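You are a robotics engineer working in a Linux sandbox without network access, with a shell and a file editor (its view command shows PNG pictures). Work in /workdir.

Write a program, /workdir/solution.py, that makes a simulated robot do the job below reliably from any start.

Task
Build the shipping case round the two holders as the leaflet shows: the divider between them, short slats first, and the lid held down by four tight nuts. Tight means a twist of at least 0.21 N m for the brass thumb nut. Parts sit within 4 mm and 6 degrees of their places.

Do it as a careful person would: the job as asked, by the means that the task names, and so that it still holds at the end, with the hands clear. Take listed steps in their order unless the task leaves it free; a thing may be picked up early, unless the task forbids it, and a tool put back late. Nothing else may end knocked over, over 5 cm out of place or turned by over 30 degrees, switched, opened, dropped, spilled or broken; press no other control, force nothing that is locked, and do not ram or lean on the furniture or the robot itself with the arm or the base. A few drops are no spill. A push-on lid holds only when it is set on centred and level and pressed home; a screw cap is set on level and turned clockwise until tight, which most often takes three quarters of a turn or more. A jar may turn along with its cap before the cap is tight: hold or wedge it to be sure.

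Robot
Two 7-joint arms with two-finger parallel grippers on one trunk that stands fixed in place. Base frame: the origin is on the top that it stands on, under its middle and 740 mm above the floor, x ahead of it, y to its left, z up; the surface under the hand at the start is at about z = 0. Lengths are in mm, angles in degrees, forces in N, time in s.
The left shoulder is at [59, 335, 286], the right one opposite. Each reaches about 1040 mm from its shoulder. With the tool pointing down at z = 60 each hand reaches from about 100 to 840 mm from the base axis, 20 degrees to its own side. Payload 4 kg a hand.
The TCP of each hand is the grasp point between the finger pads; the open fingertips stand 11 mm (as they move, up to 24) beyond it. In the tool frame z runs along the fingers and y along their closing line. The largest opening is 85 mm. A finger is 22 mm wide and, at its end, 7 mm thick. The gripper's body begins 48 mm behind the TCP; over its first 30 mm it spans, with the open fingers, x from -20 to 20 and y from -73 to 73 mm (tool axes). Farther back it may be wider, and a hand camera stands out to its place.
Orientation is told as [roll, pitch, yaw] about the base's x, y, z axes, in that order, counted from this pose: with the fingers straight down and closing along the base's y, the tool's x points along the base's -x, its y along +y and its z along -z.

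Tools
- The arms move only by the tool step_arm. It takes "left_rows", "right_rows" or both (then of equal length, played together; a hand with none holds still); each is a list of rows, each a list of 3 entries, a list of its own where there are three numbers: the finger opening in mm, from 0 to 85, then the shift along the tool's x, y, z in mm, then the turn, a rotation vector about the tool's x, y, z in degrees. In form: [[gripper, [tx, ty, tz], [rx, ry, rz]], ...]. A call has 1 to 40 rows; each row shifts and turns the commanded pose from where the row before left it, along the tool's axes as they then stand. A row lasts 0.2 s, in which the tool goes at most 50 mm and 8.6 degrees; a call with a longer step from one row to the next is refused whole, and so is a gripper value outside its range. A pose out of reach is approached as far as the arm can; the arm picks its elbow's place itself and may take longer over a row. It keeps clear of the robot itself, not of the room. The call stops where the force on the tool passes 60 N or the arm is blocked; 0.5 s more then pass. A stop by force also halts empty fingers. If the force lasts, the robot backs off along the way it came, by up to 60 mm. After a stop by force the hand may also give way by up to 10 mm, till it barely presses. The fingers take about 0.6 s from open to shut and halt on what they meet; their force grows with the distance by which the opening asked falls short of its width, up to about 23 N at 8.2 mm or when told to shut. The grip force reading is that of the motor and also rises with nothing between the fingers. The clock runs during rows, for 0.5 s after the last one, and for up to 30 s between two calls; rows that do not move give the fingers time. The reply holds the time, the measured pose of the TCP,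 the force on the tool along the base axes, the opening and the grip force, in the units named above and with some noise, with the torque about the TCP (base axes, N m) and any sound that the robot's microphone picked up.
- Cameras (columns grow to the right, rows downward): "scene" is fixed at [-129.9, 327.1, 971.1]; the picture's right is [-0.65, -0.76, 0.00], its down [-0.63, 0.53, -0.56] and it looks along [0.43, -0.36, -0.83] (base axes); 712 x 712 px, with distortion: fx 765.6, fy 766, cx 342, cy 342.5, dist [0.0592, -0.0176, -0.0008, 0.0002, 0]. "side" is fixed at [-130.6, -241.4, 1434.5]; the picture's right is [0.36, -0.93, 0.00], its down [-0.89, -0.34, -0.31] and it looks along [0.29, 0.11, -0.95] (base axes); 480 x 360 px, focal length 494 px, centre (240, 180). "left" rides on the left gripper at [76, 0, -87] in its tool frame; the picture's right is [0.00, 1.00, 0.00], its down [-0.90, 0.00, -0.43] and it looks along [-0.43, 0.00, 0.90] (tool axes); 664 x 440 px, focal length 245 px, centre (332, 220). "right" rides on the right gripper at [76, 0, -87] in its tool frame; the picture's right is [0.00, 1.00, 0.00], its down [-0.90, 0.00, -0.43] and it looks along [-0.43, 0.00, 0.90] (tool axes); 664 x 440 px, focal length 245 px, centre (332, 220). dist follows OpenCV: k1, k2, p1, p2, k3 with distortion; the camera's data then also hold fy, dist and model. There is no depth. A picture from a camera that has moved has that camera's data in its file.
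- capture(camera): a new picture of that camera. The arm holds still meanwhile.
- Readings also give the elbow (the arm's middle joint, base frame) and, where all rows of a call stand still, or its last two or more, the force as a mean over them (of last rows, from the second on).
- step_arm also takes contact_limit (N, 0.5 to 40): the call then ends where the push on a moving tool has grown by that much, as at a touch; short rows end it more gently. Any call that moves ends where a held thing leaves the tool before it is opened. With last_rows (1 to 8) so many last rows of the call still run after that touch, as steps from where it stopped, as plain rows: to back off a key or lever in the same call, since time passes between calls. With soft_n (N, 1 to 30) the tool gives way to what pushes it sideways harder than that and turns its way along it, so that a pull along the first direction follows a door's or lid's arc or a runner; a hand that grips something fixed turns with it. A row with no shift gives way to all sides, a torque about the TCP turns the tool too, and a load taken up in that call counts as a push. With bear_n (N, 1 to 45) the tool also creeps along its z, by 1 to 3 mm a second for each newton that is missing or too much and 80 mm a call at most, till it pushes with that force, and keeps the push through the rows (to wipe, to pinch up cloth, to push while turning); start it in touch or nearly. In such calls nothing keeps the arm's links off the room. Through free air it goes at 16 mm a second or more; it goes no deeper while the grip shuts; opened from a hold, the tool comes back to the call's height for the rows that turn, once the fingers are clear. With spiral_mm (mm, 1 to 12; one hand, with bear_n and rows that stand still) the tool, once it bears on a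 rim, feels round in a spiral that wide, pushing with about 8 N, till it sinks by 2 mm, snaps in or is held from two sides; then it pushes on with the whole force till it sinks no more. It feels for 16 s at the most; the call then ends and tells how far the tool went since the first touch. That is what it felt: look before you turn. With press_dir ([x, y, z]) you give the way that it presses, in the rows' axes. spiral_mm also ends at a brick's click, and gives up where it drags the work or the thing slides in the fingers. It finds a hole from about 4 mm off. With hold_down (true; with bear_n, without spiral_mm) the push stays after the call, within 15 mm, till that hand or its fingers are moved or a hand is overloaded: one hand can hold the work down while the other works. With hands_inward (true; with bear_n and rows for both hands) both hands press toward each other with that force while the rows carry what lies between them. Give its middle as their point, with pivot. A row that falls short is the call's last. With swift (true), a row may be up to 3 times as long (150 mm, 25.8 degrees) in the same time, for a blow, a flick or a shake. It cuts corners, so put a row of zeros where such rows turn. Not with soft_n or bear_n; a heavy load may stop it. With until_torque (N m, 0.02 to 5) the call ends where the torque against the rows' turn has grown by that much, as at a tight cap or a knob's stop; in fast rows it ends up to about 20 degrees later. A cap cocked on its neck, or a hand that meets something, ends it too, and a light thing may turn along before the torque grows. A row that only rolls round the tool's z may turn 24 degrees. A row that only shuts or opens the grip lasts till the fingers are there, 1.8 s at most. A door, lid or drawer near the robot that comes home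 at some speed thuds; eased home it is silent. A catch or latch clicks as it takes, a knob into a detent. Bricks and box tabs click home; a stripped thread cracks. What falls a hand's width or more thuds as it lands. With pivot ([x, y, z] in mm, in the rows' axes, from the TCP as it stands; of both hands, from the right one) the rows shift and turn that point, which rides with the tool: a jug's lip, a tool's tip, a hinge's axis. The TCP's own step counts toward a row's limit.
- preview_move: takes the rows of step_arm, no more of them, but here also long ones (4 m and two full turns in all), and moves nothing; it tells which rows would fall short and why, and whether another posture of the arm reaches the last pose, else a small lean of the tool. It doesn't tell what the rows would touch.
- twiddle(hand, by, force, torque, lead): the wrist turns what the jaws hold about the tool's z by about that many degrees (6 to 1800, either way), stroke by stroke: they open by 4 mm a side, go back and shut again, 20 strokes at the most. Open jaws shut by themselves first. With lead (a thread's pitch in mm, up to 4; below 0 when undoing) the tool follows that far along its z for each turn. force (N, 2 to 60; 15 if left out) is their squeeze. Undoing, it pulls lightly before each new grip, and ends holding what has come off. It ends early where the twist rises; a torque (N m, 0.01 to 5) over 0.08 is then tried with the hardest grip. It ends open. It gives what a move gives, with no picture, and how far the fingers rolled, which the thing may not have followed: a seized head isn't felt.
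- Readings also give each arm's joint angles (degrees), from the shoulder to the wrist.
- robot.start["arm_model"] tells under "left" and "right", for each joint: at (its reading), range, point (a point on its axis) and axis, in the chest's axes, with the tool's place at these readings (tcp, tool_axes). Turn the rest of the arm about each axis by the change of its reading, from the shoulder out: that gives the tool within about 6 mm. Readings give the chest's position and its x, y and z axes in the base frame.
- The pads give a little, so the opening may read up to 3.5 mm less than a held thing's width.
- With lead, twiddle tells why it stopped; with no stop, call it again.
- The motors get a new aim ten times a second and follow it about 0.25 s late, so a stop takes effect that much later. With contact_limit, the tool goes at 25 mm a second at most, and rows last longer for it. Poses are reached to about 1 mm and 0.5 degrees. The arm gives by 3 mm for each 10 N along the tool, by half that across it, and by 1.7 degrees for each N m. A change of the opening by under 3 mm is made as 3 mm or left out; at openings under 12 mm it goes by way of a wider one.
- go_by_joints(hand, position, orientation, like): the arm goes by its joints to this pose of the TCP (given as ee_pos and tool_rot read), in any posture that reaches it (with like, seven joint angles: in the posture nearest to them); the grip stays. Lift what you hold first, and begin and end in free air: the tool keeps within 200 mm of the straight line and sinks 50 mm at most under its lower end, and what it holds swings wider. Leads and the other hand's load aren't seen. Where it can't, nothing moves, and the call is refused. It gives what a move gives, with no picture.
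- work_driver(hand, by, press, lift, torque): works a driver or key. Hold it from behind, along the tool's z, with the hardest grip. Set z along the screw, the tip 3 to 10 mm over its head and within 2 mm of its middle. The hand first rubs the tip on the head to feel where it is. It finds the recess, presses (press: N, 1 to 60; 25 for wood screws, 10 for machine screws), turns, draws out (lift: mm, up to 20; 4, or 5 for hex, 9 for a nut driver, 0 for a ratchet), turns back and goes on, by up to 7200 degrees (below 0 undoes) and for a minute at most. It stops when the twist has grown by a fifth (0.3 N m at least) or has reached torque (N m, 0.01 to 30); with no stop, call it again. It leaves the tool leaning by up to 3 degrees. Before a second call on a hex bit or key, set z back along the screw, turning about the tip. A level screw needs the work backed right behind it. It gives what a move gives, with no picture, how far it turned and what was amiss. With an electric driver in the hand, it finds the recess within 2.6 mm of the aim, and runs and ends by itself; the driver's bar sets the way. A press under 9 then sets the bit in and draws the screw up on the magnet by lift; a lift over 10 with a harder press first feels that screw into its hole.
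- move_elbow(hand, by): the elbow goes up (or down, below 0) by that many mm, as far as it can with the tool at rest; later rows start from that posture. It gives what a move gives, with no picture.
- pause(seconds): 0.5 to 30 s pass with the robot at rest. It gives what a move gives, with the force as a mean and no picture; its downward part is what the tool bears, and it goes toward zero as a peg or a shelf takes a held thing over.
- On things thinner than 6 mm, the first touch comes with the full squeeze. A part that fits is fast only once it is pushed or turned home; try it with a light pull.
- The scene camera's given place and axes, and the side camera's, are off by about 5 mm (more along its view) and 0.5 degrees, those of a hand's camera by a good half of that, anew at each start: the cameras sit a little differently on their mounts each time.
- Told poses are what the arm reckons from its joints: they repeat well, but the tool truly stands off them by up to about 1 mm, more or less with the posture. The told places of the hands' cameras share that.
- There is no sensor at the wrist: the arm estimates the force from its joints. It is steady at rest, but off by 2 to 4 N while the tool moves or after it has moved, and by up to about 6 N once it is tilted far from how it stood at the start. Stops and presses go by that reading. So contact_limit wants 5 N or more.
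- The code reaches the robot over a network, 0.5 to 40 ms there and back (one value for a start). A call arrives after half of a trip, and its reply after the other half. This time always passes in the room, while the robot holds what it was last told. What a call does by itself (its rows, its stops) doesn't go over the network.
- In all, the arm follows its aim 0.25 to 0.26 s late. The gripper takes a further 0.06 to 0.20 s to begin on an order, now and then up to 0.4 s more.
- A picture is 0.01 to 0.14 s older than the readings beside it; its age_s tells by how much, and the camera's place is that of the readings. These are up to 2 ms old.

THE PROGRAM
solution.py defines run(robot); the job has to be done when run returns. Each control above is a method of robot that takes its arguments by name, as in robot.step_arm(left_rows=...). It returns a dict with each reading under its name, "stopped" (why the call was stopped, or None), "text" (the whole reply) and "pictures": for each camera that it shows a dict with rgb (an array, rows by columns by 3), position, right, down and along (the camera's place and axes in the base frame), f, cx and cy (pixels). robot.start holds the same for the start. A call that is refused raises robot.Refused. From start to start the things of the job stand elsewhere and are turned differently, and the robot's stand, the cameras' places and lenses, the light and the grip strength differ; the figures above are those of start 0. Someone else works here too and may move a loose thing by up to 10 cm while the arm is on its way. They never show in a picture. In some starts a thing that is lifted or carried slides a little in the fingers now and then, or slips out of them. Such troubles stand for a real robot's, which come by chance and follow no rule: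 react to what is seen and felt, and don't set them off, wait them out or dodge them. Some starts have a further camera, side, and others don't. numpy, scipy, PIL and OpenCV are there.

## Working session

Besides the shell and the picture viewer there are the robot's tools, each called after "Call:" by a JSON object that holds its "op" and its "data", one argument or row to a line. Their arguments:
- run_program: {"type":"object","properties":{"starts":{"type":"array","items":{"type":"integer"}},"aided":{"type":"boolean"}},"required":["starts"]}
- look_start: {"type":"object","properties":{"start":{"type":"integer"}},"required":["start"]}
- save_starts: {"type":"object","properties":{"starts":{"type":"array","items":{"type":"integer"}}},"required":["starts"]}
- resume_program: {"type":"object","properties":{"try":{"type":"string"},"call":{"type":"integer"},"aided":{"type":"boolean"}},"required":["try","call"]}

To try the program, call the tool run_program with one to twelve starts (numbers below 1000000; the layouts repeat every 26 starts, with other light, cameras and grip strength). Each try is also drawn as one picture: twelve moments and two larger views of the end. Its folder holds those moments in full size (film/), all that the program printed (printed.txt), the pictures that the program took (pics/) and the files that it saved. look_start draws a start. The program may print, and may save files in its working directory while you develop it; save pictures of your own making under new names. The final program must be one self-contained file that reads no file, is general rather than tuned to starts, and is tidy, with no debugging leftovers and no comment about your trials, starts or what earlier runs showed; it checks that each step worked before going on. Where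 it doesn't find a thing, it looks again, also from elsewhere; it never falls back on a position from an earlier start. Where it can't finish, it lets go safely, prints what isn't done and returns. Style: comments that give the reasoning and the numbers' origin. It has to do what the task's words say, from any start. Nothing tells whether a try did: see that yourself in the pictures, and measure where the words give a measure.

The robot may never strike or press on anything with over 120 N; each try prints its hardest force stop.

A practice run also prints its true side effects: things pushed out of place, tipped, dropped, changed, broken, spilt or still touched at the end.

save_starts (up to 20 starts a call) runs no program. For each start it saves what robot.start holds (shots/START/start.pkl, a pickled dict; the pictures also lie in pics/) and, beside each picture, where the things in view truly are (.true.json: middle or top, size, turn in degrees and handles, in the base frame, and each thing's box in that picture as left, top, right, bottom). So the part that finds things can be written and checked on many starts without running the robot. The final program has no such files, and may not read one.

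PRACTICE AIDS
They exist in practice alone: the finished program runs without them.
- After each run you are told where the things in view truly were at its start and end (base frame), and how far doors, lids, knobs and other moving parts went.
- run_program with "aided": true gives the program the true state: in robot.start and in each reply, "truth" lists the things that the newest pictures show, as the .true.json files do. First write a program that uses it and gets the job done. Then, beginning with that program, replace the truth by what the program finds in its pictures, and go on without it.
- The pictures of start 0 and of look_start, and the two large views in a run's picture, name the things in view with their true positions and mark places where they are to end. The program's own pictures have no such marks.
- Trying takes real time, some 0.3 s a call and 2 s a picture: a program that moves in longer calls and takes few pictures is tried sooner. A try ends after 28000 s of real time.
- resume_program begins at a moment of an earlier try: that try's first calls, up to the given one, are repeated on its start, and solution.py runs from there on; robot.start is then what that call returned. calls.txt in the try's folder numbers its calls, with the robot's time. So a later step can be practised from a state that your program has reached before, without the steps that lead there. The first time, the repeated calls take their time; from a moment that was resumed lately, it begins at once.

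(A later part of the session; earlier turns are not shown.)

```bash
cd /workdir && sed -n 1,260p dev/p4_job.py
```

```text
# ---------------------------------------------------------------- planning

def pinch(bottom, top, width, tilt):
    """The tool on an upright bar: as deep as 3 mm over its bottom, so that the bar doesn't swing
    in the pads (which are 22 mm wide), and leaning by tilt with the pads centred on the bar."""
    tip = bottom + 3 + 11 * np.sin(np.radians(tilt))
    return pose(-(top - tip) / 2 * np.tan(np.radians(tilt)), 0, tip, pitch=tilt) @ DOWN @ pose(z=-tip_reach(width))


def grasps(shape, awkward):
    """Tool poses in the part's frame, each with a cost. A lean of about 20 degrees lifts the camera
    over the part, and lets the arm fold far enough to reach the table beside its own shoulder.
    The awkward ones are for a part that can't be had by the others."""
    turns, offsets = [pose(), pose(yaw=180)], (-30, 30) if awkward else (0,)
    if shape is HOLDER:                 # by a wide board, which leans outward
        wall = pose(0, 35.6, 140, roll=-HOLDER_TAPER)
        return [(turn @ wall @ flip @ pose(pitch=tilt) @ DOWN, abs(tilt) / 30)
                for turn in turns for flip in turns for tilt in ((-15, 27) if awkward else (0, 15))]
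    if shape is DIVIDER:
        return [(turn @ pose(z=DIVIDER_HEIGHT - 2, pitch=tilt) @ DOWN, 0)
                for turn in turns for tilt in ((-18, 18) if awkward else (0,))]
    if shape is NUT:
        return [(pose(yaw=yaw) @ pinch(-0.5, NUT_HEIGHT, shape.width, tilt), tilt / 15)
                for yaw in range(0, 360, 20) for tilt in ((15, 28) if awkward else (0,))]
    bottom, top = (LID_THICKNESS, HANDLE_TOP) if shape is LID else (0, SLAT_HEIGHT)
    return [(turn @ pose(x=offset) @ pinch(bottom, top, shape.width, tilt), abs(tilt - 20) / 25)
            for turn in turns for offset in offsets for tilt in (0, 10, 20, 27, 34)]


class Step:
    """One part to put in. seat is its pose in the case's frame; its underside meets what guides
    it at the height entry, and it is let go at the height release."""

    def __init__(self, shape, seat, entry, release=None):
        self.shape, self.seat, self.entry = shape, seat, entry
        self.release = seat[2, 3] if release is None else release


class Tightening:
    """A nut on its rod that is to be run down to its seat and tightened."""
    shape = None

    def __init__(self, seat):
        self.seat = seat


def leaflet_steps():
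    steps = [Step(DIVIDER, pose(z=FLOOR_TOP), RAIL_TOP)]
    steps += [Step(HOLDER, pose(0, side * HOLDER_Y, FLOOR_TOP), BLOCK_TOP) for side in (1, -1)]
    # No finger fits beside the holders, so a slat is let go just over their rims, once the rods
    # are right through it; they guide it the rest of the way.
    free = HOLDER_HEIGHT + FLOOR_TOP - 1
    for layer in range(3):
        z = FLOOR_TOP + 2 * layer * SLAT_HEIGHT
        steps += [Step(SHORT, pose(0, side * ROD_Y, z), ROD_TOP, free) for side in (1, -1)]
        steps += [Step(LONG, pose(side * ROD_X, 0, z + SLAT_HEIGHT, yaw=90), ROD_TOP, free) for side in (1, -1)]
    steps.append(Step(LID, pose(z=LID_SEAT, yaw=90), ROD_TOP))
    for x, y in RODS:
        steps += [Step(NUT, pose(x, y, THREAD_TOP), ROD_TOP), Tightening(pose(x, y, NUT_SEAT))]
    return steps


# x, y, z, pitch and yaw for the left hand, mirrored for the right one. The camera looks on its half
# of the table from all round, which is what shows how it is mounted.
SURVEY = [(400, 470, 270, 25, 10), (500, 400, 320, 15, 70), (420, 430, 290, 0, 150),
          (410, 250, 260, 10, 130), (330, 170, 270, 20, 60), (480, 130, 330, 20, 0)]
# How far a fit may move a part between the flat pads, if it is held fast and if it has slid
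STEADY, SLID = (1.0, 0.7, 0.7, 0.3, 0.3, 0.4), (4, 1.0, 3, 0.3, 4, 0.5)
SEATED = (1.5, 1.5, 1, 0.5, 0.5, 1)     # the play that a part has in the case
STROKE = 330                            # the last joint's range is 350 degrees
LEAST = {CASE: 0.5, DIVIDER: 0.6, HOLDER: 0.55, LID: 0.65, SHORT: 0.7, LONG: 0.7, NUT: 0.6}


# ---------------------------------------------------------------- the job

class Job:
    def __init__(self, robot):
        self.arms = [Arm(robot, "right"), Arm(robot, "left")]
        self.steps = leaflet_steps()    # those still to do
        self.case = None
        self.built = []                 # parts in the case, posed in its frame
        self.tight = []                 # tightenings that no later one has put in doubt
        self.loose = []                 # parts on the table
        self.fixed = joined()           # all else that takes up room
        self.stale = list(self.arms)    # the arms whose half of the table wants a new look
        self.busy = self.arms[0]
        self.taken_from = None          # where the part in the fingers lay
        self.let_go = None              # the step whose part was let go in the case, but not yet seen there
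        self.tried = []                 # the grasps that were tried for this step
        self.setbacks = 0               # of this step
        # The arms' columns, the camera mast and the wall behind the table
        for x, y, _ in [arm.shoulder for arm in self.arms] + [(0, 0, 0)]:
            self.keep_clear_of(box((x - 50, x + 50), (y - 50, y + 50), (0, 340)))
        self.keep_clear_of(box((670, 900), (-1000, 1000), (0, 1000)))

    # ---- what is where

    def keep_clear_of(self, solid):
        self.fixed = joined(self.fixed, solid)
        for arm in self.arms:
            arm.keep_out = self.fixed

    def in_case(self):
        return moved(solids_of(self.built), self.case.pose)

    def obstacles(self, but=None):
        parts = [part for part in self.loose + [self.case] if part is not but]
        return joined(solids_of(parts), self.in_case(), self.fixed)

    def make_way_for(self, arm):
        self.busy = arm
        for other in self.arms:
            if other is not arm:
                other.park()

    def survey(self, arm):
        """Looks over the arm's half of the table and notes afresh what lies there. After each
        setback it looks from other places."""
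        self.make_way_for(arm)
        arm.grip, views = 85.0, []
        aside = carry(pose(yaw=137 * self.setbacks), min(12 * self.setbacks, 36) * X)
        for x, y, z, pitch, yaw in SURVEY:
            arm.travel(shifted(pose(x, y * arm.side, z, 0, pitch, yaw * arm.side), aside) @ DOWN)
            views.append(arm.look())
        if not arm.calibrated:
            arm.mount, sightings = calibrate(views)
            if sightings < 25:
                raise Trouble(f"the {arm.name} camera saw too few holes to be calibrated")
            arm.calibrated = True
            for view in views:
                view.camera = view.told @ twist(arm.mount)
        self.find_case(views)
        if self.let_go and self.in_place(self.let_go, views):
            self.finish(self.let_go)
        self.find_parts(arm, views)

    def find_case(self, views):
        fits, guesses = [], candidates(CASE, views, (230, 580, -300, 300), 6)
        for guess in guesses + ([self.case.resting()] if self.case else []):
            guess = guess @ pose(yaw=180 * (guess[0, 0] < 0))       # it looks the same both ways round
            fits.append(fit(CASE, guess, views, solids=moved(solids_of(self.built), guess)))
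        best = max(fits, key=lambda part: part.support, default=None)
        if best is None or best.support < LEAST[CASE]:
            raise Trouble("the case wasn't found")
        if self.case is None:           # the leaflet stands behind it and leans back by 30 degrees
            self.keep_clear_of(box((0, 5), (-220, 220), (0, 310), pose(*best.pose[:2, 3] + (97, 0), pitch=30)))
        self.case = best

    def find_parts(self, arm, views):
        middle = self.case.pose[1, 3]
        region = (110, 660, *sorted((middle - 110 * arm.side, 690 * arm.side)))
        self.loose = [part for part in self.loose if (part.pose[1, 3] - middle) * arm.side < 0]
        # Nuts are small and hide easily, so they are sought once the table is clear.
        cleared = any(part.shape is LID for part in self.built)
        for shape in [NUT] if cleared else [HOLDER, DIVIDER, LID, LONG, SHORT]:
            count = sum(step.shape is shape for step in self.steps)
            others = [part for part in self.loose if part.shape is not shape]
            solids = joined(solids_of(others), self.in_case(), self.case.solids(), self.fixed)
            for part in detect(shape, views, region, count, solids, LEAST[shape]) if count else []:
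                self.loose = [old for old in self.loose if old.shape is not shape or apart(old.pose, part.pose) > 12]
                self.loose.append(part)

    def locate_part(self, part, views):
        """Brings the pose of a part on the table up to date."""
        solids = self.obstacles(but=part)
        new = fit(part.shape, part.resting(), views, solids=solids, reaches=(7, 4, 2.5, 1.5, 1.5))
        if new.support < LEAST[part.shape] - 0.1 or woodenness(new, views, solids) < 0.6:
            self.loose.remove(part)
            raise Trouble(f"the {part.shape.name} isn't where it was")
        part.pose = new.pose

    def locate_case(self, views):
        """Brings the case's pose up to date. The newest picture has to bear that out by itself, if
        it shows enough, or else the case was moved after the others were taken."""
        solids = self.in_case()
        new = fit(CASE, self.case.resting(), views, solids=solids, reaches=(7, 4, 2.5, 1.5, 1.5))
        support = new.support
        if len(views) > 1 and len(usable_edges(views[-1], CASE.edges, new.pose, solids)) > 40:
            support = fit(CASE, new.pose, views[-1:], (1, 1, 0.3, 0.1, 0.1, 0.5), solids, (2.5, 1.5, 1.5)).support
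        if min(support, new.support) < LEAST[CASE] - 0.1:
            raise Trouble("the case isn't where it was")
        self.case = new

    def locate_load(self, arm):
        """Takes a picture and finds how the part now lies in the fingers. One picture tells little
        of its swing between the pads, so it counts as unmoved unless another pose fits clearly better."""
        view = arm.look()
        shape, inside = arm.load.shape, [view.in_hand()]
        best = fit(shape, arm.load.pose, inside, STEADY)
        guesses = [arm.load.pose]
        if best.support < 0.7:
            guesses += [pose(dx, 0, dz + 12, pitch=swing) @ pose(z=-12) @ arm.load.pose
                        for dx, dz, swing in itertools.product((-10, 0, 10), (0, 7), (-16, -8, 0, 8, 16))]
        other = max((fit(shape, guess, inside, SLID, reaches=(10, 7, 4, 2.5, 1.5, 1.5)) for guess in guesses),
                    key=lambda part: part.support)
        if other.support > best.support + 0.08:
            best = other
        if best.support < 0.35:
            raise Trouble(f"the {shape.name} can't be made out in the fingers")
        arm.load, view.load = best, best.solids()
        return view

    # ---- taking a part from the table

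    def tool_at(self, seat, held, height):
        """The tool's pose that has the held part over its seat, with its underside at that height."""
        return self.case.pose @ shifted(seat, (height - seat[2, 3]) * Z) @ inverse(held)

    def seats(self, arm, step, held):
        """The part fits either way round (a nut any way): for each way that the arm can manage in
        this grip, its cost, the tool's yaw and the seat."""
        options = []
        solids = joined(self.case.solids(), self.in_case(), self.fixed)
        for yaw in range(0, 360, step.shape.period or 20):
            seat = step.seat @ pose(yaw=yaw)
            low, high = (self.tool_at(seat, held, z) for z in (step.release, TRAVEL_Z + 10))
            strain = max(arm.strain(low), arm.strain(high))
            if strain < 1 and clearance(carry(low, gripper_points(round(step.shape.width) + 8)), solids) > 0.5:
                options.append((3 * strain ** 12, arm.yaw(high), seat))
        return options

    @staticmethod
    def easiest(seats, yaw):
        """Cost and pose of the best of the seats for a tool that comes from this yaw."""
        return min(((cost + abs(there - yaw) / 400, seat) for cost, there, seat in seats),
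                   key=lambda option: option[0], default=(np.inf, None))

    def plans(self, step, awkward):
        """The ways to do the step: cost, arm, part, grasp and finger opening."""
        for arm in self.arms:
            parts = [part for part in self.loose if part.shape is step.shape
                     and (part.pose[1, 3] - self.case.pose[1, 3]) * arm.side > -110]
            for grasp, cost in grasps(step.shape, awkward) if parts and arm.calibrated else []:
                seats = self.seats(arm, step, inverse(grasp))
                for part in parts if seats else []:
                    tool, solids = part.pose @ grasp, self.obstacles(but=part)
                    strain = max(arm.strain(tool), arm.strain(shifted(tool, TRAVEL_Z * Z)))
                    effort = cost + 3 * strain ** 12 + self.easiest(seats, arm.yaw(tool))[0]
                    effort += 2 * (step.shape is NUT and step.seat[1, 3] * arm.side < 0)    # each hand its own rods
                    effort += 3 * sum(not differ(tool, earlier) for earlier in self.tried)
                    for spare in (20, 13, 8, 6) if strain < 1 else ():
                        opening = round(step.shape.width) + spare
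                        room = min(clearance(carry(tool, gripper_points(opening)), solids), spare / 2)
                        if room > -2:   # the fingers' tapered backs may nudge a neighbour that little
                            yield effort + 7 / (room + 2.5), arm, part, grasp, opening

    def plan(self, step):
        """The plan with most room to spare."""
        plans = list(self.plans(step, False))
        if not plans or self.setbacks > 1:
            plans += self.plans(step, True)
        if not plans:
            raise Trouble(f"no {step.shape.name} can be had")
        return min(plans, key=lambda plan: plan[0])[1:]

    def pick(self, arm, part, grasp, opening):
        """The part may have been moved since it was last seen, so it is found again from high up,
        from just over it, and once more between the open fingers."""
        self.tried.append(part.pose @ grasp)
        arm.grip = float(opening)
```

```bash
cd /workdir && sed -n 260,520p dev/p4_job.py; cat dev/tail.py; cat dev/lg; cat dev/ed.py
```

```text
        arm.grip = float(opening)
        hover = shifted(part.pose @ grasp, 42 * Z)
        arm.travel(arm.aloft(hover))
        views = [arm.look()]
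        self.locate_part(part, views)
        if arm.tool[2, 3] > hover[2, 3] + 20:
            arm.move(shifted(part.pose @ grasp, 42 * Z))
            views.append(arm.look())
            self.locate_part(part, views[-1:])
            self.locate_part(part, views)
        if arm.feel(part.pose @ grasp):
            raise Trouble(f"the fingers met something on the way down to the {part.shape.name}")
        self.locate_part(part, [arm.look()] + views[-1:])
        if np.linalg.norm((part.pose @ grasp - arm.tool)[:3, 3]) > 1.2:
            arm.feel(part.pose @ grasp)
        arm.set_grip(0)
        if abs(arm.opening - part.shape.width) > 2.8:
            raise Trouble(f"the fingers didn't close on the {part.shape.name}")
        self.loose.remove(part)
        self.taken_from = part.pose
        # Closing has squared the part to the pads; only its place in their plane is as it was.
        x, _, z, _, swing, _ = untwist(inverse(arm.tool) @ part.pose @ grasp)
        arm.load = Part(part.shape, pose(x, 0, z, pitch=swing) @ inverse(grasp))
        arm.move(shifted(arm.tool, 25 * Z), arm.aloft(arm.tool))

    # ---- putting it in

    def vantages(self, arm, view, hover):
        """Poses near hover from which, with that from hover itself, the camera sees all four rods
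        past the fingers and their load."""
        rods = carry(self.case.pose, [(x, y, z) for x, y in RODS for z in np.linspace(40, ROD_TOP - 2, 24)])
        corners = carry(arm.load.pose, 1.25 * arm.load.shape.feet)

        def sight(tool):
            there = view.from_tool(tool)
            return (there.sees(rods, self.in_case()) / np.linalg.norm(rods - there.eye, axis=1)).reshape(4, -1).sum(1)

        tools = [shifted(hover, shift) for shift in itertools.product(*[(-150, -100, -50, 0, 50, 100, 150)] * 2, (15, 70))]
        tools = [tool for tool in tools if arm.strain(tool) < 0.97
                 and clearance(carry(tool, np.vstack([gripper_points(20), corners])), self.fixed) > 30]
        sights, seen, chosen = [sight(tool) for tool in tools], sight(hover), []
        while tools and len(chosen) < 2 and (not chosen or seen.min() < 0.02):
            k = np.argmax([np.sum(np.sqrt(seen + more)) for more in sights])
            chosen.append(tools.pop(k))
            seen = seen + sights.pop(k)
        return sorted(chosen, key=lambda tool: apart(tool, arm.tool))

    def misfit(self, arm, seat):
        """How far the held part's feet are off their places sideways, and their heights."""
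        feet = carry(inverse(self.case.pose) @ arm.tool @ arm.load.pose, arm.load.shape.feet)
        return np.linalg.norm((feet - carry(seat, arm.load.shape.feet))[:, :2], axis=1).max(), feet[:, 2]

    def line_up(self, arm, step):
        """Brings the held part to just over where it begins to engage; gives the seat aimed at."""
        view = self.locate_load(arm)
        _, seat = self.easiest(self.seats(arm, step, arm.load.pose), arm.yaw(arm.tool))
        if seat is None:
            raise Trouble(f"the {step.shape.name} can't be brought to its place in this grip")
        views = []
        for tool in self.vantages(arm, view, self.tool_at(seat, arm.load.pose, TRAVEL_Z)):
            arm.travel(tool)
            views.append(arm.look())
        self.locate_case(views)
        arm.travel(self.tool_at(seat, arm.load.pose, TRAVEL_Z))
        views.append(self.locate_load(arm))
        self.locate_case(views)
        if step.entry < ROD_TOP:
            if arm.feel(self.tool_at(seat, arm.load.pose, step.entry + 16)):
                raise Trouble(f"the {step.shape.name} met something on its way down")
            self.locate_case(views + [self.locate_load(arm)])
        # The joints stick by about 0.6 mm, so the aim is corrected in short moves that all go down.
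        for gap in (9, 5, 3, 2):
            arm.feel(self.tool_at(seat, arm.load.pose, step.entry + gap))
            if gap < 9 and self.misfit(arm, seat)[0] < 0.8:
                break
        return seat

    def insert(self, arm, step):
        """Lowers the held part onto what guides it and lets go; False if it didn't engage."""
        seat = self.line_up(arm, step)
        drops = step.release > step.seat[2, 3]
        for force in (TOUCH, 1.5 * TOUCH, 2 * TOUCH):
            arm.feel(self.tool_at(seat, arm.load.pose, step.release - (0 if drops else 3)), force)
            self.locate_load(arm)
            off, heights = self.misfit(arm, seat)
            if off < 4 and heights.max() < step.release + (8 if drops else 4):
                arm.load, self.let_go = None, step
                arm.set_grip(step.shape.width + 8)
                arm.move(arm.aloft(shifted(arm.tool, 30 * Z)))
                return True
            if off > 4 or heights.min() > step.entry - 4:
                break                   # it stands on the rim; if it only rubs, it is aimed anew and pushed on
        arm.feel(shifted(arm.tool, (step.entry + 5 - heights.min()) * Z), 2 * TOUCH)
        arm.move(arm.aloft(arm.tool))
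        return False

    def in_place(self, step, views):
        """Whether the pictures show the step's part in the case. A slat may hang askew on the rods,
        by 4 degrees at most, until the next layer lands on it."""
        hangs = itertools.product(np.arange(8, step.release - step.seat[2, 3] + 1, 8), (0, 3.5, -3.5))
        guesses = (self.case.pose @ step.seat @ pose(z=lift, pitch=lean) for lift, lean in [(0, 0), *hangs])
        return any(fit(step.shape, guess, views, SEATED, self.in_case()).support > 0.6 for guess in guesses)

    def put_in(self, step):
        arm, part, grasp, opening = self.plan(step)
        self.make_way_for(arm)
        self.pick(arm, part, grasp, opening)
        if not any(self.insert(arm, step) for _ in range(4)):
            raise Trouble(f"the {step.shape.name} doesn't go in")
        if not self.in_place(step, [arm.look()]):
            arm.move(shifted(arm.tool, (-40, 0, 40)))
            if not self.in_place(step, [arm.look()]):
                raise Trouble(f"the {step.shape.name} isn't to be seen in its place")
        if step.shape is DIVIDER:       # its stand stays behind
            self.keep_clear_of(box((-45, 45), (-18, 18), (-STAND_BOTTOM, 22), self.taken_from))

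    # ---- the nuts

    @staticmethod
    def holds_fast(arm):
        """Turns the nut with the full grip, in small steps. Once it stands still, its corners (it is 2 mm
        wider over them, every 45 degrees) force the pads apart: then it has had all the twist that
        the fingers can give. Gives the greatest twist read, or None if the nut just turned on."""
        idle, twists = arm.twist, []
        arm.set_grip(0)
        narrowest = arm.opening
        while len(twists) < 7 or (len(twists) < 25 and max(twists[-2:]) > 0.3):
            arm.roll(7, THREAD_PITCH)
            twists.append(arm.twist - idle)
            if arm.opening > narrowest + 1.2:
                return max(twists)
            narrowest = min(narrowest, arm.opening)
        return None

    def locate_nut(self, step, views, play):
        """The nut on its rod, at whatever height; play is how far off the rod's place it may be."""
        guesses = [self.case.pose @ shifted(step.seat, lift * Z) for lift in (0, 4, THREAD_TOP - NUT_SEAT)]
        nut = max((fit(NUT, guess, views, (play, play, 4, 0.3, 0.3, 0.01), reaches=(7, 4, 2.5, 1.5, 1.5))
                   for guess in guesses), key=lambda part: part.support)
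        if nut.support < LEAST[NUT] - 0.1:
            raise Trouble("the nut isn't to be seen on its rod")
        return nut.pose

    def tighten(self, step):
        """Runs the nut down and tightens it, in strokes as long as the wrist's range."""
        arm = max(self.arms, key=lambda arm: arm.side * step.seat[1, 3])
        self.make_way_for(arm)
        grasp = self.case.pose @ step.seat @ pinch(0.5, NUT_HEIGHT, NUT.width, 0)
        first_yaw = arm.middle_yaw(grasp) + STROKE / 2 + 8 * arm.side

        def turned():
            return (first_yaw - arm.yaw(arm.tool) + 10) % 360 - 10

        def look_from_both_sides():
            """Two pictures half a turn apart place the nut against the very axis that the hand turns about."""
            views = [arm.look()]
            arm.roll(-turned() if turned() > 130 else 180)
            return self.locate_nut(step, views + [arm.look()], 3)

        arm.grip = NUT.width + 9
        arm.travel(pose(*grasp[:3, 3] + 40 * Z, yaw=first_yaw - 180) @ DOWN)
        nut = look_from_both_sides()
        grasp = pose(*nut[:2, 3], grasp[2, 3], yaw=first_yaw) @ DOWN
        # Until it is about down by its height in the pictures, or the twist rises, it is just spun.
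        free_strokes = int(360 * (nut[2, 3] + 0.5 - NUT_SEAT) / THREAD_PITCH // STROKE)
        for stroke in range(12):
            if arm.feel(grasp):
                raise Trouble("the fingers met something beside the nut")
            reached = self.holds_fast(arm) if stroke >= free_strokes else arm.set_grip(0)
            if reached is not None:
                break
            if abs(arm.opening - NUT.width - 1) > 3:
                raise Trouble("the fingers didn't close on the nut")
            # The twist reading is noisy by up to 0.2 N m, so nothing less can end a stroke.
            if arm.roll(STROKE - turned(), THREAD_PITCH, until_torque=0.25):
                free_strokes = 0
            arm.set_grip(NUT.width + 9)
            arm.roll(-turned())
        else:
            raise Trouble("the nut doesn't get tight")
        arm.set_grip(NUT.width + 9)
        arm.move(shifted(arm.tool, 40 * Z))
        gap = look_from_both_sides()[2, 3] - NUT_SEAT
        print(f"A nut stands fast at {reached:.2f} N m, {gap:.1f} mm from its seat.")
        if gap > 3:
            raise Trouble("the nut binds before it is down")
        if stroke > 0:                  # it has drawn the stack together, which may have slackened the others
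            self.steps += self.tight
            self.tight = []

    # ---- the whole job

    def finish(self, step):
        self.steps.remove(step)
        self.let_go, self.tried, self.setbacks = None, [], 0
        if isinstance(step, Tightening):
            self.tight.append(step)
            next(part for part in self.built if part.shape is NUT and apart(part.pose, step.seat) < 1).pose = step.seat
        else:
            self.built.append(Part(step.shape, step.seat))
        if step.shape is LID:
            self.stale = list(self.arms)

    def put_back(self, arm):
        """Sets the held part down where it was taken from. It goes down slowly all the way, since
        it may hang otherwise than is thought."""
        tool = self.taken_from @ inverse(arm.load.pose)
        arm.travel(arm.aloft(tool))
        arm.feel(shifted(tool, -2 * Z))
        arm.load = None

    def clear_hands(self):
        """Empties the hands and lifts them."""
        for arm in self.arms:
            if arm.load:
                self.put_back(arm)
            if arm.grip == 0:
                arm.set_grip(min(arm.opening + 9, 85))
            if differ(arm.tool, arm.aloft(arm.tool)):
                arm.move(arm.aloft(arm.tool))

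    def attempt(self):
        """Does the next step, after a new look round if one is due."""
        try:
            self.clear_hands()
            while self.stale:
                self.survey(self.stale[0])
                self.stale = [arm for arm in self.stale if arm is not self.busy]
            step = self.steps[0]
            if isinstance(step, Tightening):
                self.tighten(step)
            else:
                self.put_in(step)
            self.finish(step)
        except (Trouble, self.arms[0].robot.Refused) as trouble:
            print(f"Looking again: {trouble}.")
            self.setbacks += 1
            others = [arm for arm in self.arms if arm is not self.busy and (arm in self.stale or self.setbacks > 1)]
            self.stale = [self.busy] + others

    def run(self):
        while self.steps and self.setbacks < 7:
            self.attempt()
        try:
            self.clear_hands()
            for arm in self.arms:
                arm.park()
        except Trouble as trouble:
            print(f"The hands couldn't be put away: {trouble}.")
        left = [step.shape.name if step.shape else "tightening of a nut" for step in self.steps]
        print(f"Not done: {', '.join(left)}." if left else "The case is built and its four nuts are tight.")


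def run(robot):
    Job(robot).run()


# ================================================================ debugging (dev builds only)
import pickle, time, traceback, os, base64
_LOG = open("log.txt", "w"); _FITS = []; _VIEWS = []; _T0 = time.time()
_SHAPES = {s.name: s for s in globals().values() if isinstance(s, Shape)}
def _say(*a):
    print(*a, file=_LOG); _LOG.flush()
def _fmt(T, tool=False):
    return "(%.1f %.1f %.1f | %.1f %.1f %.1f)" % (*T[:3, 3], *angles(T @ DOWN if tool else T))

class _Proxy:
    def __init__(s, robot, n):
        s._r, s.n, s.start, s.Refused, s.t = robot, n, robot.start, robot.Refused, 0
    def __getattr__(s, name):
        def call(**kw):
            s.n += 1; t0 = time.time()
            try: out = getattr(s._r, name)(**kw)
            except s.Refused as e: _say("#%d REFUSED %s" % (s.n, name), str(e)[:300]); raise
            if name == "capture": return out
            if name == "preview_move": _say("#%d preview" % s.n, out["text"][:600]); return out
            h = kw.get("hand") or ("left" if "left_rows" in kw else "right")
            s.t = out["time"]
            extra = [l for l in out["text"].split("\n") if l.startswith("heard") or (name != "step_arm" and not l.startswith(("left", "right", "chest", "time")))]
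            _say("#%d t%.1f r%.1f %s %s" % (s.n, s.t, time.time() - t0, name, h), {k: (len(v) if k.endswith("rows") else np.round(v, 1).tolist() if isinstance(v, list) else v) for k, v in kw.items() if k != "hand"}, out[h + "_ee_pos"], out[h + "_tool_rot"],
                 "F", out[h + "_ft_force"], "M", out[h + "_moment"], "w", out[h + "_grip_width"], "g%.0f" % out[h + "_gripper_force"], "q", np.round(out[h + "_joint angles"]).astype(int).tolist(), (out["stopped"] or "")[:150], extra or "")
            return out
        return call

_look = Arm.look
def _look2(self):
    v = _look(self); v.id = self.robot.n
    _VIEWS.append(dict(id=v.id, hand=self.name, told=v.told, holder=self.holder, mount=self.mount.copy(), opening=v.opening, load=v.load))
    return v
Arm.look = _look2
_fit = fit; _quiet = [0]; _steady = [0]
def fit(shape, guess, views, *a, **k):
    p = _fit(shape, guess, views, *a, **k)
    if not _quiet[0] and shape.name != "hole":
        inh = bool(np.allclose(views[0].tool, np.eye(4)))
        if inh and a[0] is STEADY: _steady[0] = len(_FITS)
        _FITS.append(dict(shape=shape.name, guess=guess, pose=p.pose, support=p.support, views=[v.id for v in views], in_hand=inh, a=a, k=k))
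        if not (inh and a[0] is SLID and not np.allclose(guess, _FITS[_steady[0]]["guess"])): _say("   fit%d" % (len(_FITS) - 1), shape.name, "hand" if inh else "", [v.id for v in views], _fmt(p.pose), "moved", np.round(untwist(inverse(guess) @ p.pose), 1).tolist(), "s%.2f" % p.support)
    return p
_detect = detect
def detect(shape, *a, **k):
    _quiet[0] += 1; t = time.time()
    try: ps = _detect(shape, *a, **k)
    finally: _quiet[0] -= 1
    _say("   detect", shape.name, "%.1fs" % (time.time() - t), *[_fmt(p.pose) + "s%.2f" % p.support for p in ps])
    return ps
_calibrate = calibrate
def calibrate(views):
    m = _calibrate(views); _say("   calibrate", np.round(m[0], 2), m[1]); return m
_find_case = Job.find_case
def _find_case2(self, views):
    _quiet[0] += 1
    try: _find_case(self, views)
    finally: _quiet[0] -= 1
    _say("   case", _fmt(self.case.pose), "s%.2f" % self.case.support)
Job.find_case = _find_case2
_misfit = Job.misfit
def _misfit2(self, *a):
    m = _misfit(self, *a); _say("   misfit %.2f" % m[0], np.round(m[1], 1)); return m
Job.misfit = _misfit2
_ll = Job.locate_load
def _ll2(self, arm):
    v = _ll(self, arm)
    if not np.allclose(arm.load.pose, _FITS[_steady[0]]["pose"]): _say("   SLID to", _fmt(arm.load.pose), "s%.2f" % arm.load.support)
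    return v
Job.locate_load = _ll2
_tinit = Trouble.__init__
def _tinit2(self, *a):
    _tinit(self, *a); _say("!! TROUBLE", *a)
Trouble.__init__ = _tinit2

def _pp(p): return p and (p.shape.name, p.pose, p.support)
def _up(p): return p and Part(_SHAPES[p[0]], p[1], p[2])
class _P(pickle.Pickler):
    def persistent_id(s, o):
        if isinstance(o, Shape): return "S" + o.name
        if isinstance(o, _Proxy): return "robot"
    def reducer_override(s, o):
        if type(o).__name__ in ("Job", "Arm", "Part", "Step", "Tightening") and not isinstance(o, type): return (dict, (), None, None, iter([("__c", type(o).__name__), *vars(o).items()]))
        return NotImplemented
def _dump(job):
    import io; f = io.BytesIO(); _P(f).dump(job); return f.getvalue()
def _restore(robot, data):
    import io
    class U(pickle.Unpickler):
        def persistent_load(s, k): return robot if k == "robot" else _SHAPES[k[1:]]
    memo = {}
    def build(o):
        if isinstance(o, list): return [build(x) for x in o]
        if isinstance(o, dict) and "__c" in o:
            if id(o) not in memo:
                c = globals()[o["__c"]]; memo[id(o)] = n = c.__new__(c); vars(n).update({k: build(v) for k, v in o.items() if k != "__c"})
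            return memo[id(o)]
        return o
    raw = U(io.BytesIO(data)).load(); job = build(raw); job.setbacks = 0
    if robot:
        for arm in job.arms: arm.read(robot.start)
    return job
_STATES = {}
def _mark(job, what):
    n = job.arms[0].robot.n; _STATES[n] = _dump(job)
    _say("== call %d real %.0fs:" % (n, time.time() - _T0), what)
def _marked(name):
    f = getattr(Job, name)
    def g(self, *a, **k):
        _mark(self, "%s, %d steps left, next %s" % (name, len(self.steps), getattr(self.steps[0].shape, "name", "tighten") if self.steps else "")); return f(self, *a, **k)
    setattr(Job, name, g)
for _n in ("put_in", "survey", "insert", "tighten"):
    if hasattr(Job, _n): _marked(_n)

_RESUME = None
def experiment(job): job.run()
#EXPERIMENT
def run(robot):
    job = None
    try:
        if _RESUME:
            n, d = pickle.loads(base64.b64decode(_RESUME)); proxy = _Proxy(robot, n); job = _restore(proxy, d)
        else:
            proxy = _Proxy(robot, 0); job = Job(proxy)
        experiment(job)
    except Exception:
        traceback.print_exc(); _say(traceback.format_exc())
    finally:
        if job: _mark(job, "end")
        pickle.dump(dict(fits=_FITS, views=_VIEWS, states=_STATES), open("log.pkl", "wb"))
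        print("end: real %.0f s, robot %.0f s, %d calls, %d steps left" % (time.time() - _T0, proxy.t, proxy.n, len(job.steps)))
#!/bin/bash
# lg RUN_START PATTERN BEFORE AFTER [max]
r=${1%_*}; s=${1#*_}
grep -m ${5:-99} -B$3 -A$4 -- "$2" /workdir/runs/$(printf %03d $r)_start$s/log.txt | sed -E "s/ M \[[^]]*\]//; s/step_arm //; s/'(left|right)_rows': //; s/'contact_limit': /cl/; s/; the commanded pose.*//; s/ r[0-9.]+ / /" | cut -c1-${W:-210}
class Ed:
    def __init__(s,p): s.p='/workdir/dev/'+p; s.s=open(s.p).read()
    def sub(s,a,b):
        assert s.s.count(a)==1,(s.s.count(a),a); s.s=s.s.replace(a,b); return s
    def between(s,a,b,new):
        i=s.s.index(a); j=s.s.index(b,i) if b else len(s.s); s.s=s.s[:i]+new+s.s[j:]; return s
    def save(s): open(s.p,'w').write(s.s)
```

```bash
cd /workdir && grep -n "TROUBLE" runs/020_start7/log.txt runs/020_start10/log.txt | head -40; echo; W=260 dev/lg 20_7 "TROUBLE" 25 12 1
```

```text
runs/020_start7/log.txt:382:!! TROUBLE the short slat slipped out of the fingers
runs/020_start7/log.txt:557:!! TROUBLE no short slat can be had
runs/020_start7/log.txt:570:!! TROUBLE no short slat can be had
runs/020_start7/log.txt:595:!! TROUBLE no short slat can be had
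runs/020_start7/log.txt:620:!! TROUBLE no short slat can be had
runs/020_start7/log.txt:645:!! TROUBLE no short slat can be had
runs/020_start7/log.txt:670:!! TROUBLE no short slat can be had
runs/020_start7/log.txt:695:!! TROUBLE no short slat can be had
runs/020_start10/log.txt:150:!! TROUBLE the short slat isn't where it was
runs/020_start10/log.txt:487:!! TROUBLE no short slat can be had
runs/020_start10/log.txt:500:!! TROUBLE no short slat can be had
runs/020_start10/log.txt:525:!! TROUBLE no short slat can be had
runs/020_start10/log.txt:550:!! TROUBLE no short slat can be had
runs/020_start10/log.txt:575:!! TROUBLE no short slat can be had
runs/020_start10/log.txt:600:!! TROUBLE no short slat can be had
runs/020_start10/log.txt:625:!! TROUBLE no short slat can be had

#229 t346.9 right {3} [397.6, 42.8, 247.3] [0.0, 26.8, 179.9] F [-0.1, -0.9, -2.6] w 17.9 g36 q [88, 23, 36, 100, 12, 46, -63]  
   fit181 short slat hand [230] (-7.0 -0.1 31.0 | -179.9 -26.9 -0.2) moved [0.3, 0.0, -0.1, -0.0, 0.0, -0.1] s0.84
   fit182 short slat hand [230] (-7.0 -0.1 30.9 | -179.9 -28.9 -0.2) moved [0.3, 0.1, 0.1, -0.0, 2.0, -0.1] s0.84
   fit183 case  [228, 230] (405.0 -60.7 0.2 | -0.2 -0.1 0.1) moved [0.1, -0.3, 0.2, -0.2, -0.1, -0.0] s0.76
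   fit184 case  [230] (405.0 -60.6 0.2 | -0.2 -0.1 0.0) moved [0.1, 0.1, 0.0, 0.0, -0.0, -0.0] s0.79
#231 t348.1 right {3, cl8} [396.1, 43.7, 239.2] [0.1, 27.3, 179.9] F [1.5, -1.0, -0.7] w 17.9 g36 q [90, 24, 38, 101, 11, 45, -63]  
#232 t348.9 right {1, cl8} [397.1, 42.4, 234.8] [0.1, 26.7, 179.9] F [1.3, -0.2, -1.3] w 17.9 g36 q [89, 24, 38, 101, 10, 44, -62]  
   misfit 0.68 [203.8 204.4]
#233 t351.2 right {9, cl8} [397.1, 43.2, 199.2] [0.7, 26.8, -179.9] F [1.2, -1.6, -1.1] w 17.9 g36 q [88, 28, 37, 104, 10, 39, -63]  
   fit185 short slat hand [234] (-7.4 -0.0 31.1 | -179.9 -26.9 -0.3) moved [-0.3, -0.1, -0.2, 0.0, -0.0, 0.0] s1.00
   fit186 short slat hand [234] (-7.5 0.0 32.4 | -179.8 -26.1 -0.4) moved [0.2, -0.1, -1.4, 0.0, -0.8, 0.1] s0.96
   misfit 0.20 [168.1 168.5]
#235 t352.2 right {1} [397.1, 43.2, 199.3] [0.7, 26.8, -179.9] F [1.2, -1.7, -0.6] w 25.5 g0 q [88, 28, 37, 104, 10, 39, -63]  ['heard: thud']
#236 t352.9 right {1} [396.8, 43.2, 244.0] [0.6, 26.7, -179.9] F [-0.5, 0.2, -2.6] w 25.5 g0 q [89, 24, 38, 100, 11, 46, -62]  
   fit187 short slat  [237] (405.0 42.9 65.4 | -0.2 -0.1 -0.0) moved [0.2, 0.3, -0.4, -0.0, -0.0, -0.1] s0.81
== call 237 real 595s: put_in, 12 steps left, next short slat
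#238 t359.3 right {28} [244.0, -400.0, 241.8] [0.1, 19.2, 2.9] F [0.8, 2.0, -1.2] w 30.8 g0 q [-78, 32, -92, 117, 26, 86, 156]  
   fit188 short slat  [239] (241.3 -399.4 -0.0 | -0.0 -0.0 3.2) moved [-0.2, 1.0, -0.0, -0.0, -0.0, -0.0] s1.00
#240 t360.9 right {5} [246.4, -398.7, 71.8] [-0.1, 20.3, 3.6] F [1.5, 1.3, -0.6] w 30.8 g0 q [-56, 48, -65, 132, 48, 61, 137]  
   fit189 short slat  [241] (242.1 -400.0 0.6 | -0.0 -0.1 3.2) moved [0.8, -0.7, 0.6, -0.0, -0.1, -0.0] s0.91
   fit190 short slat  [239, 241] (241.8 -399.8 1.0 | 0.0 -0.1 3.2) moved [-0.3, 0.2, 1.0, 0.0, -0.1, 0.0] s0.86
#242 t363.5 right {10, cl8} [246.2, -399.1, 30.7] [-0.1, 20.2, 3.1] F [2.2, 1.8, 0.2] w 30.8 g0 q [-52, 53, -58, 133, 56, 56, 132]  
   fit191 short slat  [243, 241] (241.8 -399.9 1.0 | 0.0 -0.1 3.2) moved [0.0, -0.1, 1.0, 0.0, -0.1, -0.0] s0.86
#244 t364.7 right {1} [246.9, -399.2, 30.9] [-0.1, 19.6, 3.1] F [1.9, 1.1, -0.5] w 17.9 g36 q [-52, 53, -58, 133, 56, 56, 132]  
#245 t366.7 right {7} [246.7, -400.1, 247.2] [-0.1, 19.5, 3.1] F [1.2, 1.5, -1.5] w 0.0 g29 q [-78, 31, -92, 116, 25, 86, 157] stopped in row 7 (right hand): the held thing left the tool
!! TROUBLE the short slat slipped out of the fingers
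#246 t367.6 right {1} [246.8, -400.0, 247.1] [-0.1, 19.6, 3.1] F [1.1, 1.5, -1.6] w 10.1 g0 q [-77, 31, -92, 116, 25, 86, 157]  
== call 246 real 614s: survey, 12 steps left, next short slat
#247 t369.2 right {5} [391.5, -462.1, 270.0] [0.0, 25.1, -10.2] F [0.1, 1.7, -2.3] w 85.1 g0 q [-54, 45, -70, 82, 31, 105, 154]  
#249 t371.6 right {9} [490.5, -391.0, 320.8] [0.3, 15.0, -69.9] F [-0.3, -1.1, -0.4] w 85.1 g0 q [-49, 34, -58, 75, 13, 89, 104]  
#251 t375.1 right {14} [411.6, -422.4, 290.1] [0.1, -0.1, -149.9] F [2.2, -1.4, -1.7] w 85.1 g0 q [-44, 12, -36, 99, 7, 72, 37]  
#253 t376.9 right {6} [401.0, -241.3, 259.9] [0.1, 9.8, -129.9] F [2.9, 0.4, -1.3] w 85.1 g0 q [-33, 7, -46, 112, -1, 56, 38]  
#255 t381.1 right {18} [321.4, -161.7, 269.8] [0.5, 20.1, -60.2] F [3.7, 0.2, -0.8] w 85.1 g0 q [-48, 24, -82, 110, 4, 65, 85]  
#257 t384.3 right {13} [471.2, -121.1, 329.3] [-0.1, 20.6, 0.4] F [0.7, 1.2, -2.6] w 85.1 g0 q [-3, 50, -71, 54, 31, 113, 127]  
   case (405.3 -60.1 -0.3 | 0.0 -0.1 0.1) s0.69
   detect lid 2.4s (197.5 -46.3 -0.8 | 0.0 0.2 100.0)s0.90
   detect long slat 1.3s
   detect short slat 0.8s (263.1 -533.0 1.0 | -0.1 0.2 177.6)s0.90 (213.7 -447.3 0.4 | 0.0 -0.2 6.2)s0.85
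```

```bash
cd /workdir && for f in runs/0{19,20}_start*/log.txt; do echo $f; grep -c SLID $f; grep TROUBLE $f | sort | uniq -c; done
```

```text
runs/019_start3/log.txt
0
      1 !! TROUBLE the long slat isn't where it was
runs/019_start6/log.txt
2
      1 !! TROUBLE the case isn't where it was
runs/019_start8/log.txt
2
      1 !! TROUBLE the case isn't where it was
runs/019_start9/log.txt
1
      7 !! TROUBLE no nut can be had
runs/020_start10/log.txt
0
      7 !! TROUBLE no short slat can be had
      1 !! TROUBLE the short slat isn't where it was
runs/020_start11/log.txt
2
runs/020_start12/log.txt
3
runs/020_start13/log.txt
0
runs/020_start14/log.txt
6
runs/020_start15/log.txt
5
      1 !! TROUBLE the short slat isn't where it was
runs/020_start16/log.txt
1
runs/020_start7/log.txt
7
      7 !! TROUBLE no short slat can be had
      1 !! TROUBLE the short slat slipped out of the fingers
```

```bash
cd /workdir && cat dev/lab.py; grep -h SLID runs/0{19,20}_start*/log.txt | head -40; W=230 dev/lg 20_10 "no short slat" 22 14 1
```

```text
"""offline helpers: R=Run(8); R.view(id), R.show([fit numbers])"""
import pickle,glob,json,sys,time
exec(''.join(open('/workdir/dev/'+f).read() for f in ('p1_geometry.py','p2_vision.py','p3_arm.py','p4_job.py')))
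np.set_printoptions(suppress=True,precision=2,linewidth=200)
SH={s.name:s for s in list(globals().values()) if isinstance(s,Shape)}
def fmt(T): return "(%.1f %.1f %.1f | %.1f %.1f %.1f)" % (*T[:3, 3], *angles(T))
class Run:
    def __init__(s,n):
        n,_,st=str(n).partition('_'); s.dir=glob.glob(f'/workdir/runs/{int(n):03d}_start'+(st or '*'))[0]; d=pickle.load(open(s.dir+'/log.pkl','rb'))
        s.fits,s.states=d['fits'],d['states']; s.views={v['id']:v for v in d['views']}
        s.mounts={}
        for v in d['views']: s.mounts[v['hand']]=v['mount']
        s.files=sorted(glob.glob(s.dir+'/pics/*.png'),key=lambda f:int(f.split('/')[-1].split('_')[0]))
        s.files=[f for f in s.files if not f.split('/')[-1].startswith('000')][-len(s.views):]
        s.file=dict(zip(sorted(s.views),s.files))
    def view(s,i,mount=None):
        v=s.views[i]; T=v['told']
        pic=dict(rgb=cv2.imread(s.file[i])[...,::-1],f=245.,cx=332.,cy=220.,position=T[:3,3],right=T[:3,0],down=T[:3,1],along=T[:3,2])
        w=View(pic,v['holder'],s.mounts[v['hand']] if mount is None else mount,v['opening'],v['load']); w.id=i; w.rgb=pic['rgb']; return w
    def fit_views(s,k):
        f=s.fits[k]; return [s.view(i).in_hand() if f['in_hand'] else s.view(i) for i in f['views']]
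    def refit(s,k,**kw):
        f=s.fits[k]; return fit(SH[f['shape']],f['guess'],s.fit_views(k),*f['a'],**{**f['k'],**kw})
    def draw(s,k,which=-1,size=660,part=None):
        f=s.fits[k]; solids=f['k'].get('solids',f['a'][1] if len(f['a'])>1 else ())
        return overlay(s.fit_views(k)[which],SH[f['shape']],f['pose'] if part is None else part.pose,solids,size,'fit%d'%k)
def overlay(v,shape,T,solids=(),size=660,tag=''):
    rows=usable_edges(v,shape.edges,T,solids)
    if not len(rows): return cv2.resize(v.rgb[...,::-1],(size,size))
    _,px,n=trace(v,rows,T); off,st=find_steps(v,px,n,1.5)
    c=(px.min(0)+px.max(0))/2; h=max((px.max(0)-px.min(0)).max()/2+15,40); z=size/2/h
    M=np.array([[z,0,size/2-z*c[0]],[0,z,size/2-z*c[1]]]); im=cv2.warpAffine(np.ascontiguousarray(v.rgb[...,::-1]),M,(size,size),flags=cv2.INTER_CUBIC)
    for p,o,t in zip(px,off,st):
        q=M@np.r_[p,1]; cv2.circle(im,tuple(int(a*16) for a in q),24,(0,255,0) if t>5 and abs(o)<.7 else (0,0,255) if t>5 else (255,0,0),-1,cv2.LINE_AA,4)
    cv2.putText(im,'%s v%d'%(tag,v.id),(5,20),0,.6,(0,255,255),2); return im
def sheet(ims,n=3,out='/workdir/tmp/a.jpg'):
    ims=list(ims)
    while len(ims)%n: ims.append(ims[0]*0)
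    cv2.imwrite(out,np.vstack([np.hstack(ims[i:i+n]) for i in range(0,len(ims),n)]))
if __name__=='__main__':
    R=Run(sys.argv[1])
    if sys.argv[2]=='v':
        ims=[]
        for i in map(int,sys.argv[3:]):
            im=cv2.imread(R.file[i]); cv2.putText(im,str(i),(5,25),0,.8,(0,0,255),2); ims.append(im)
        sheet(ims,min(3,len(ims)) if len(ims)!=4 else 2)
    else: sheet([R.draw(*map(int,k.split(':'))) for k in sys.argv[2:]],min(3,len(sys.argv)-2))
   SLID to (-36.1 26.1 137.2 | -176.3 -14.7 0.2) s0.89
   SLID to (0.0 -0.2 26.1 | 179.9 -2.0 20.0) s0.98
   SLID to (-6.8 0.2 32.8 | -179.9 20.0 -179.8) s0.94
   SLID to (-6.1 0.3 32.8 | 180.0 18.4 180.0) s1.00
   SLID to (-4.7 0.1 29.8 | -179.9 -19.7 -0.2) s0.96
   SLID to (-5.4 -0.2 31.2 | 180.0 22.8 179.9) s0.90
   SLID to (-5.2 -0.2 29.3 | -180.0 20.9 -180.0) s0.92
   SLID to (-5.7 -0.0 31.4 | -180.0 18.6 -179.9) s1.00
   SLID to (-5.1 -0.0 32.8 | 180.0 20.9 179.9) s0.90
   SLID to (-5.1 -0.1 30.5 | -180.0 19.7 -179.9) s0.96
   SLID to (-4.7 0.7 32.9 | -180.0 22.2 -179.9) s0.88
   SLID to (-4.4 0.7 31.5 | 180.0 20.1 -180.0) s0.94
   SLID to (-6.2 0.6 31.5 | 180.0 -18.5 0.3) s1.00
   SLID to (-6.4 0.7 32.5 | 180.0 -21.7 0.2) s0.90
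   SLID to (-6.0 0.7 31.6 | -180.0 -19.7 0.0) s0.96
   SLID to (-4.5 0.4 31.6 | 180.0 -18.7 0.1) s0.96
   SLID to (-5.4 0.1 31.4 | 179.9 20.2 179.8) s0.98
   SLID to (-6.2 0.3 32.2 | -179.9 21.6 -179.8) s0.84
   SLID to (-6.1 0.2 32.4 | -179.9 18.6 -179.8) s0.93
   SLID to (-6.6 -0.5 33.2 | -180.0 -20.4 -0.2) s1.00
   SLID to (-0.5 -0.4 25.6 | 179.9 0.8 -140.0) s0.90
   SLID to (-7.5 -0.4 32.3 | 179.9 29.7 179.8) s0.88
   SLID to (-37.6 26.4 133.0 | 176.4 15.7 -179.9) s0.85
   SLID to (-40.2 26.1 144.1 | 176.2 15.3 -179.7) s0.91
   SLID to (-7.1 -1.0 32.6 | 179.9 -19.6 0.1) s0.91
   SLID to (3.7 -0.9 38.4 | -179.9 19.8 -179.9) s1.00
   SLID to (-6.3 -0.9 36.0 | -179.9 19.6 -180.0) s0.98
   SLID to (-7.2 -0.0 31.7 | -180.0 29.2 -179.9) s0.90
   SLID to (-8.8 -0.3 31.3 | 180.0 26.6 180.0) s0.90
#294 t431.5 right {7} [244.3, -496.5, 248.1] [0.1, 20.0, -4.1] F [-1.3, -0.3, -1.1] w 18.0 g20 q [-86, 50, -101, 110, 39, 103, 148]  
== call 294 real 735s: insert, 9 steps left, next short slat
   fit209 short slat hand [295] (-6.0 0.5 30.1 | -179.9 -20.2 -0.1) moved [0.5, -0.5, -0.3, 0.0, 0.0, 0.1] s1.00
   fit210 short slat hand [295] (-6.0 0.5 31.4 | -179.9 -20.9 -0.2) moved [0.9, -0.5, -1.5, 0.0, 0.7, 0.2] s0.94
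#296 t435.7 right {17} [459.6, -57.5, 259.6] [-0.1, 20.2, -0.3] F [-0.2, -0.7, 1.5] w 18.0 g19 q [2, 58, -76, 60, 37, 105, 117]  
   fit211 case  [297] (404.4 -109.5 -0.0 | 0.0 0.0 0.1) moved [-0.5, 0.3, -0.0, 0.0, 0.0, 0.0] s0.75
#298 t436.9 right {3} [409.1, -7.3, 248.1] [-0.1, 20.3, 0.1] F [-0.5, -2.4, 0.5] w 18.0 g20 q [6, 56, -76, 66, 35, 99, 110]  
   fit212 short slat hand [299] (-6.0 0.3 30.1 | -179.9 -20.2 -0.2) moved [0.1, 0.1, -0.0, -0.0, -0.0, 0.1] s0.96
   fit213 short slat hand [299] (-6.0 0.3 30.3 | -179.9 -20.2 -0.2) moved [0.1, 0.1, -0.1, -0.0, 0.0, 0.1] s0.96
   fit214 case  [297, 299] (404.6 -109.3 -0.0 | 0.0 -0.1 0.1) moved [0.3, 0.2, -0.0, 0.0, -0.1, 0.0] s0.74
   fit215 case  [299] (404.7 -109.3 -0.1 | 0.0 -0.1 0.1) moved [0.1, 0.1, -0.0, 0.0, -0.0, 0.0] s0.82
#300 t438.2 right {3, cl8} [408.6, -6.9, 237.2] [0.3, 20.1, -0.2] F [-2.5, -1.2, 1.5] w 18.0 g20 q [6, 57, -75, 68, 35, 97, 109]  
#301 t438.9 right {1, cl8} [409.2, -6.6, 235.5] [-0.1, 20.4, 0.1] F [-0.3, -1.5, 1.4] w 18.0 g19 q [6, 57, -75, 67, 35, 98, 110]  
   misfit 0.45 [205.4 204.9]
#302 t441.3 right {9, cl8} [409.6, -7.4, 199.1] [0.2, 20.1, -0.2] F [-0.2, -1.7, 0.3] w 18.0 g20 q [5, 60, -75, 72, 38, 93, 108]  
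   fit216 short slat hand [303] (-6.1 0.4 30.2 | -179.9 -20.2 -0.1) moved [-0.1, -0.0, -0.0, 0.0, -0.0, -0.1] s0.88
   fit217 short slat hand [303] (-6.2 0.3 31.4 | -180.0 -19.9 -0.0) moved [0.2, 0.1, -1.2, -0.0, -0.3, -0.2] s0.86
   misfit 1.01 [168.6 168.7]
#304 t442.8 right {1} [409.5, -7.2, 199.2] [0.3, 20.1, -0.2] F [-0.3, -1.9, 0.7] w 26.0 g0 q [5, 60, -75, 72, 38, 93, 108]  
#305 t443.7 right {1} [409.8, -6.8, 244.1] [0.3, 20.0, -0.2] F [-0.7, -1.2, -0.2] w 26.0 g0 q [6, 57, -76, 67, 35, 98, 109]  
   fit218 short slat  [306] (405.3 -6.8 119.5 | 0.1 -0.0 -0.3) moved [1.0, -0.4, -0.5, 0.0, 0.0, -0.4] s0.89
== call 306 real 758s: put_in, 8 steps left, next short slat
!! TROUBLE no short slat can be had
== call 306 real 758s: survey, 8 steps left, next short slat
#307 t446.9 right {12} [391.8, -462.2, 271.0] [-0.2, 24.8, -9.9] F [-0.1, -0.7, 1.5] w 85.2 g0 q [-56, 52, -82, 82, 37, 110, 145]  
#309 t449.3 right {9} [491.2, -391.7, 319.9] [-0.2, 15.1, -70.3] F [-0.4, 0.3, -0.2] w 85.2 g0 q [-52, 40, -71, 74, 22, 92, 96]  
#311 t452.8 right {14} [411.6, -422.2, 290.2] [0.1, 0.3, -149.8] F [-0.7, -0.7, 0.8] w 85.2 g0 q [-54, 14, -49, 99, 11, 72, 33]  
#313 t454.7 right {6} [400.8, -241.7, 259.3] [-0.2, 9.7, -130.0] F [-0.4, -0.2, 0.1] w 85.2 g0 q [-46, 11, -62, 111, 5, 56, 32]  
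#315 t459.0 right {18} [320.8, -161.4, 269.6] [0.3, 19.8, -60.0] F [-1.5, -1.3, -0.2] w 85.2 g0 q [-48, 32, -91, 110, 14, 66, 73]  
#317 t462.2 right {13} [472.3, -121.7, 329.6] [0.2, 20.4, 0.3] F [-1.3, -0.3, 0.6] w 85.2 g0 q [-4, 52, -77, 54, 35, 115, 124]  
   case (404.7 -109.4 -0.2 | 0.0 -0.0 0.0) s0.72
   detect lid 2.9s (188.4 -114.3 0.1 | 0.0 0.0 99.0)s0.97
   detect long slat 1.6s (424.1 -263.6 0.1 | 0.0 -0.0 -178.8)s0.80
   detect short slat 1.0s
== call 318 real 787s: put_in, 8 steps left, next short slat
!! TROUBLE no short slat can be had
== call 318 real 787s: survey, 8 steps left, next short slat
```

```bash
cd /workdir && python3 dev/lab.py 20_7 v 248 250 252 254; ls runs/020_start7 | head; ls runs/020_start7/film
```

```text
calls.txt
film
film.png
log.pkl
log.txt
pics
printed.txt
solution.py
00_0s.png
01_40s.png
02_85s.png
03_127s.png
04_167s.png
05_215s.png
06_267s.png
07_333s.png
08_418s.png
09_549s.png
10_680s.png
11_809s.png
```

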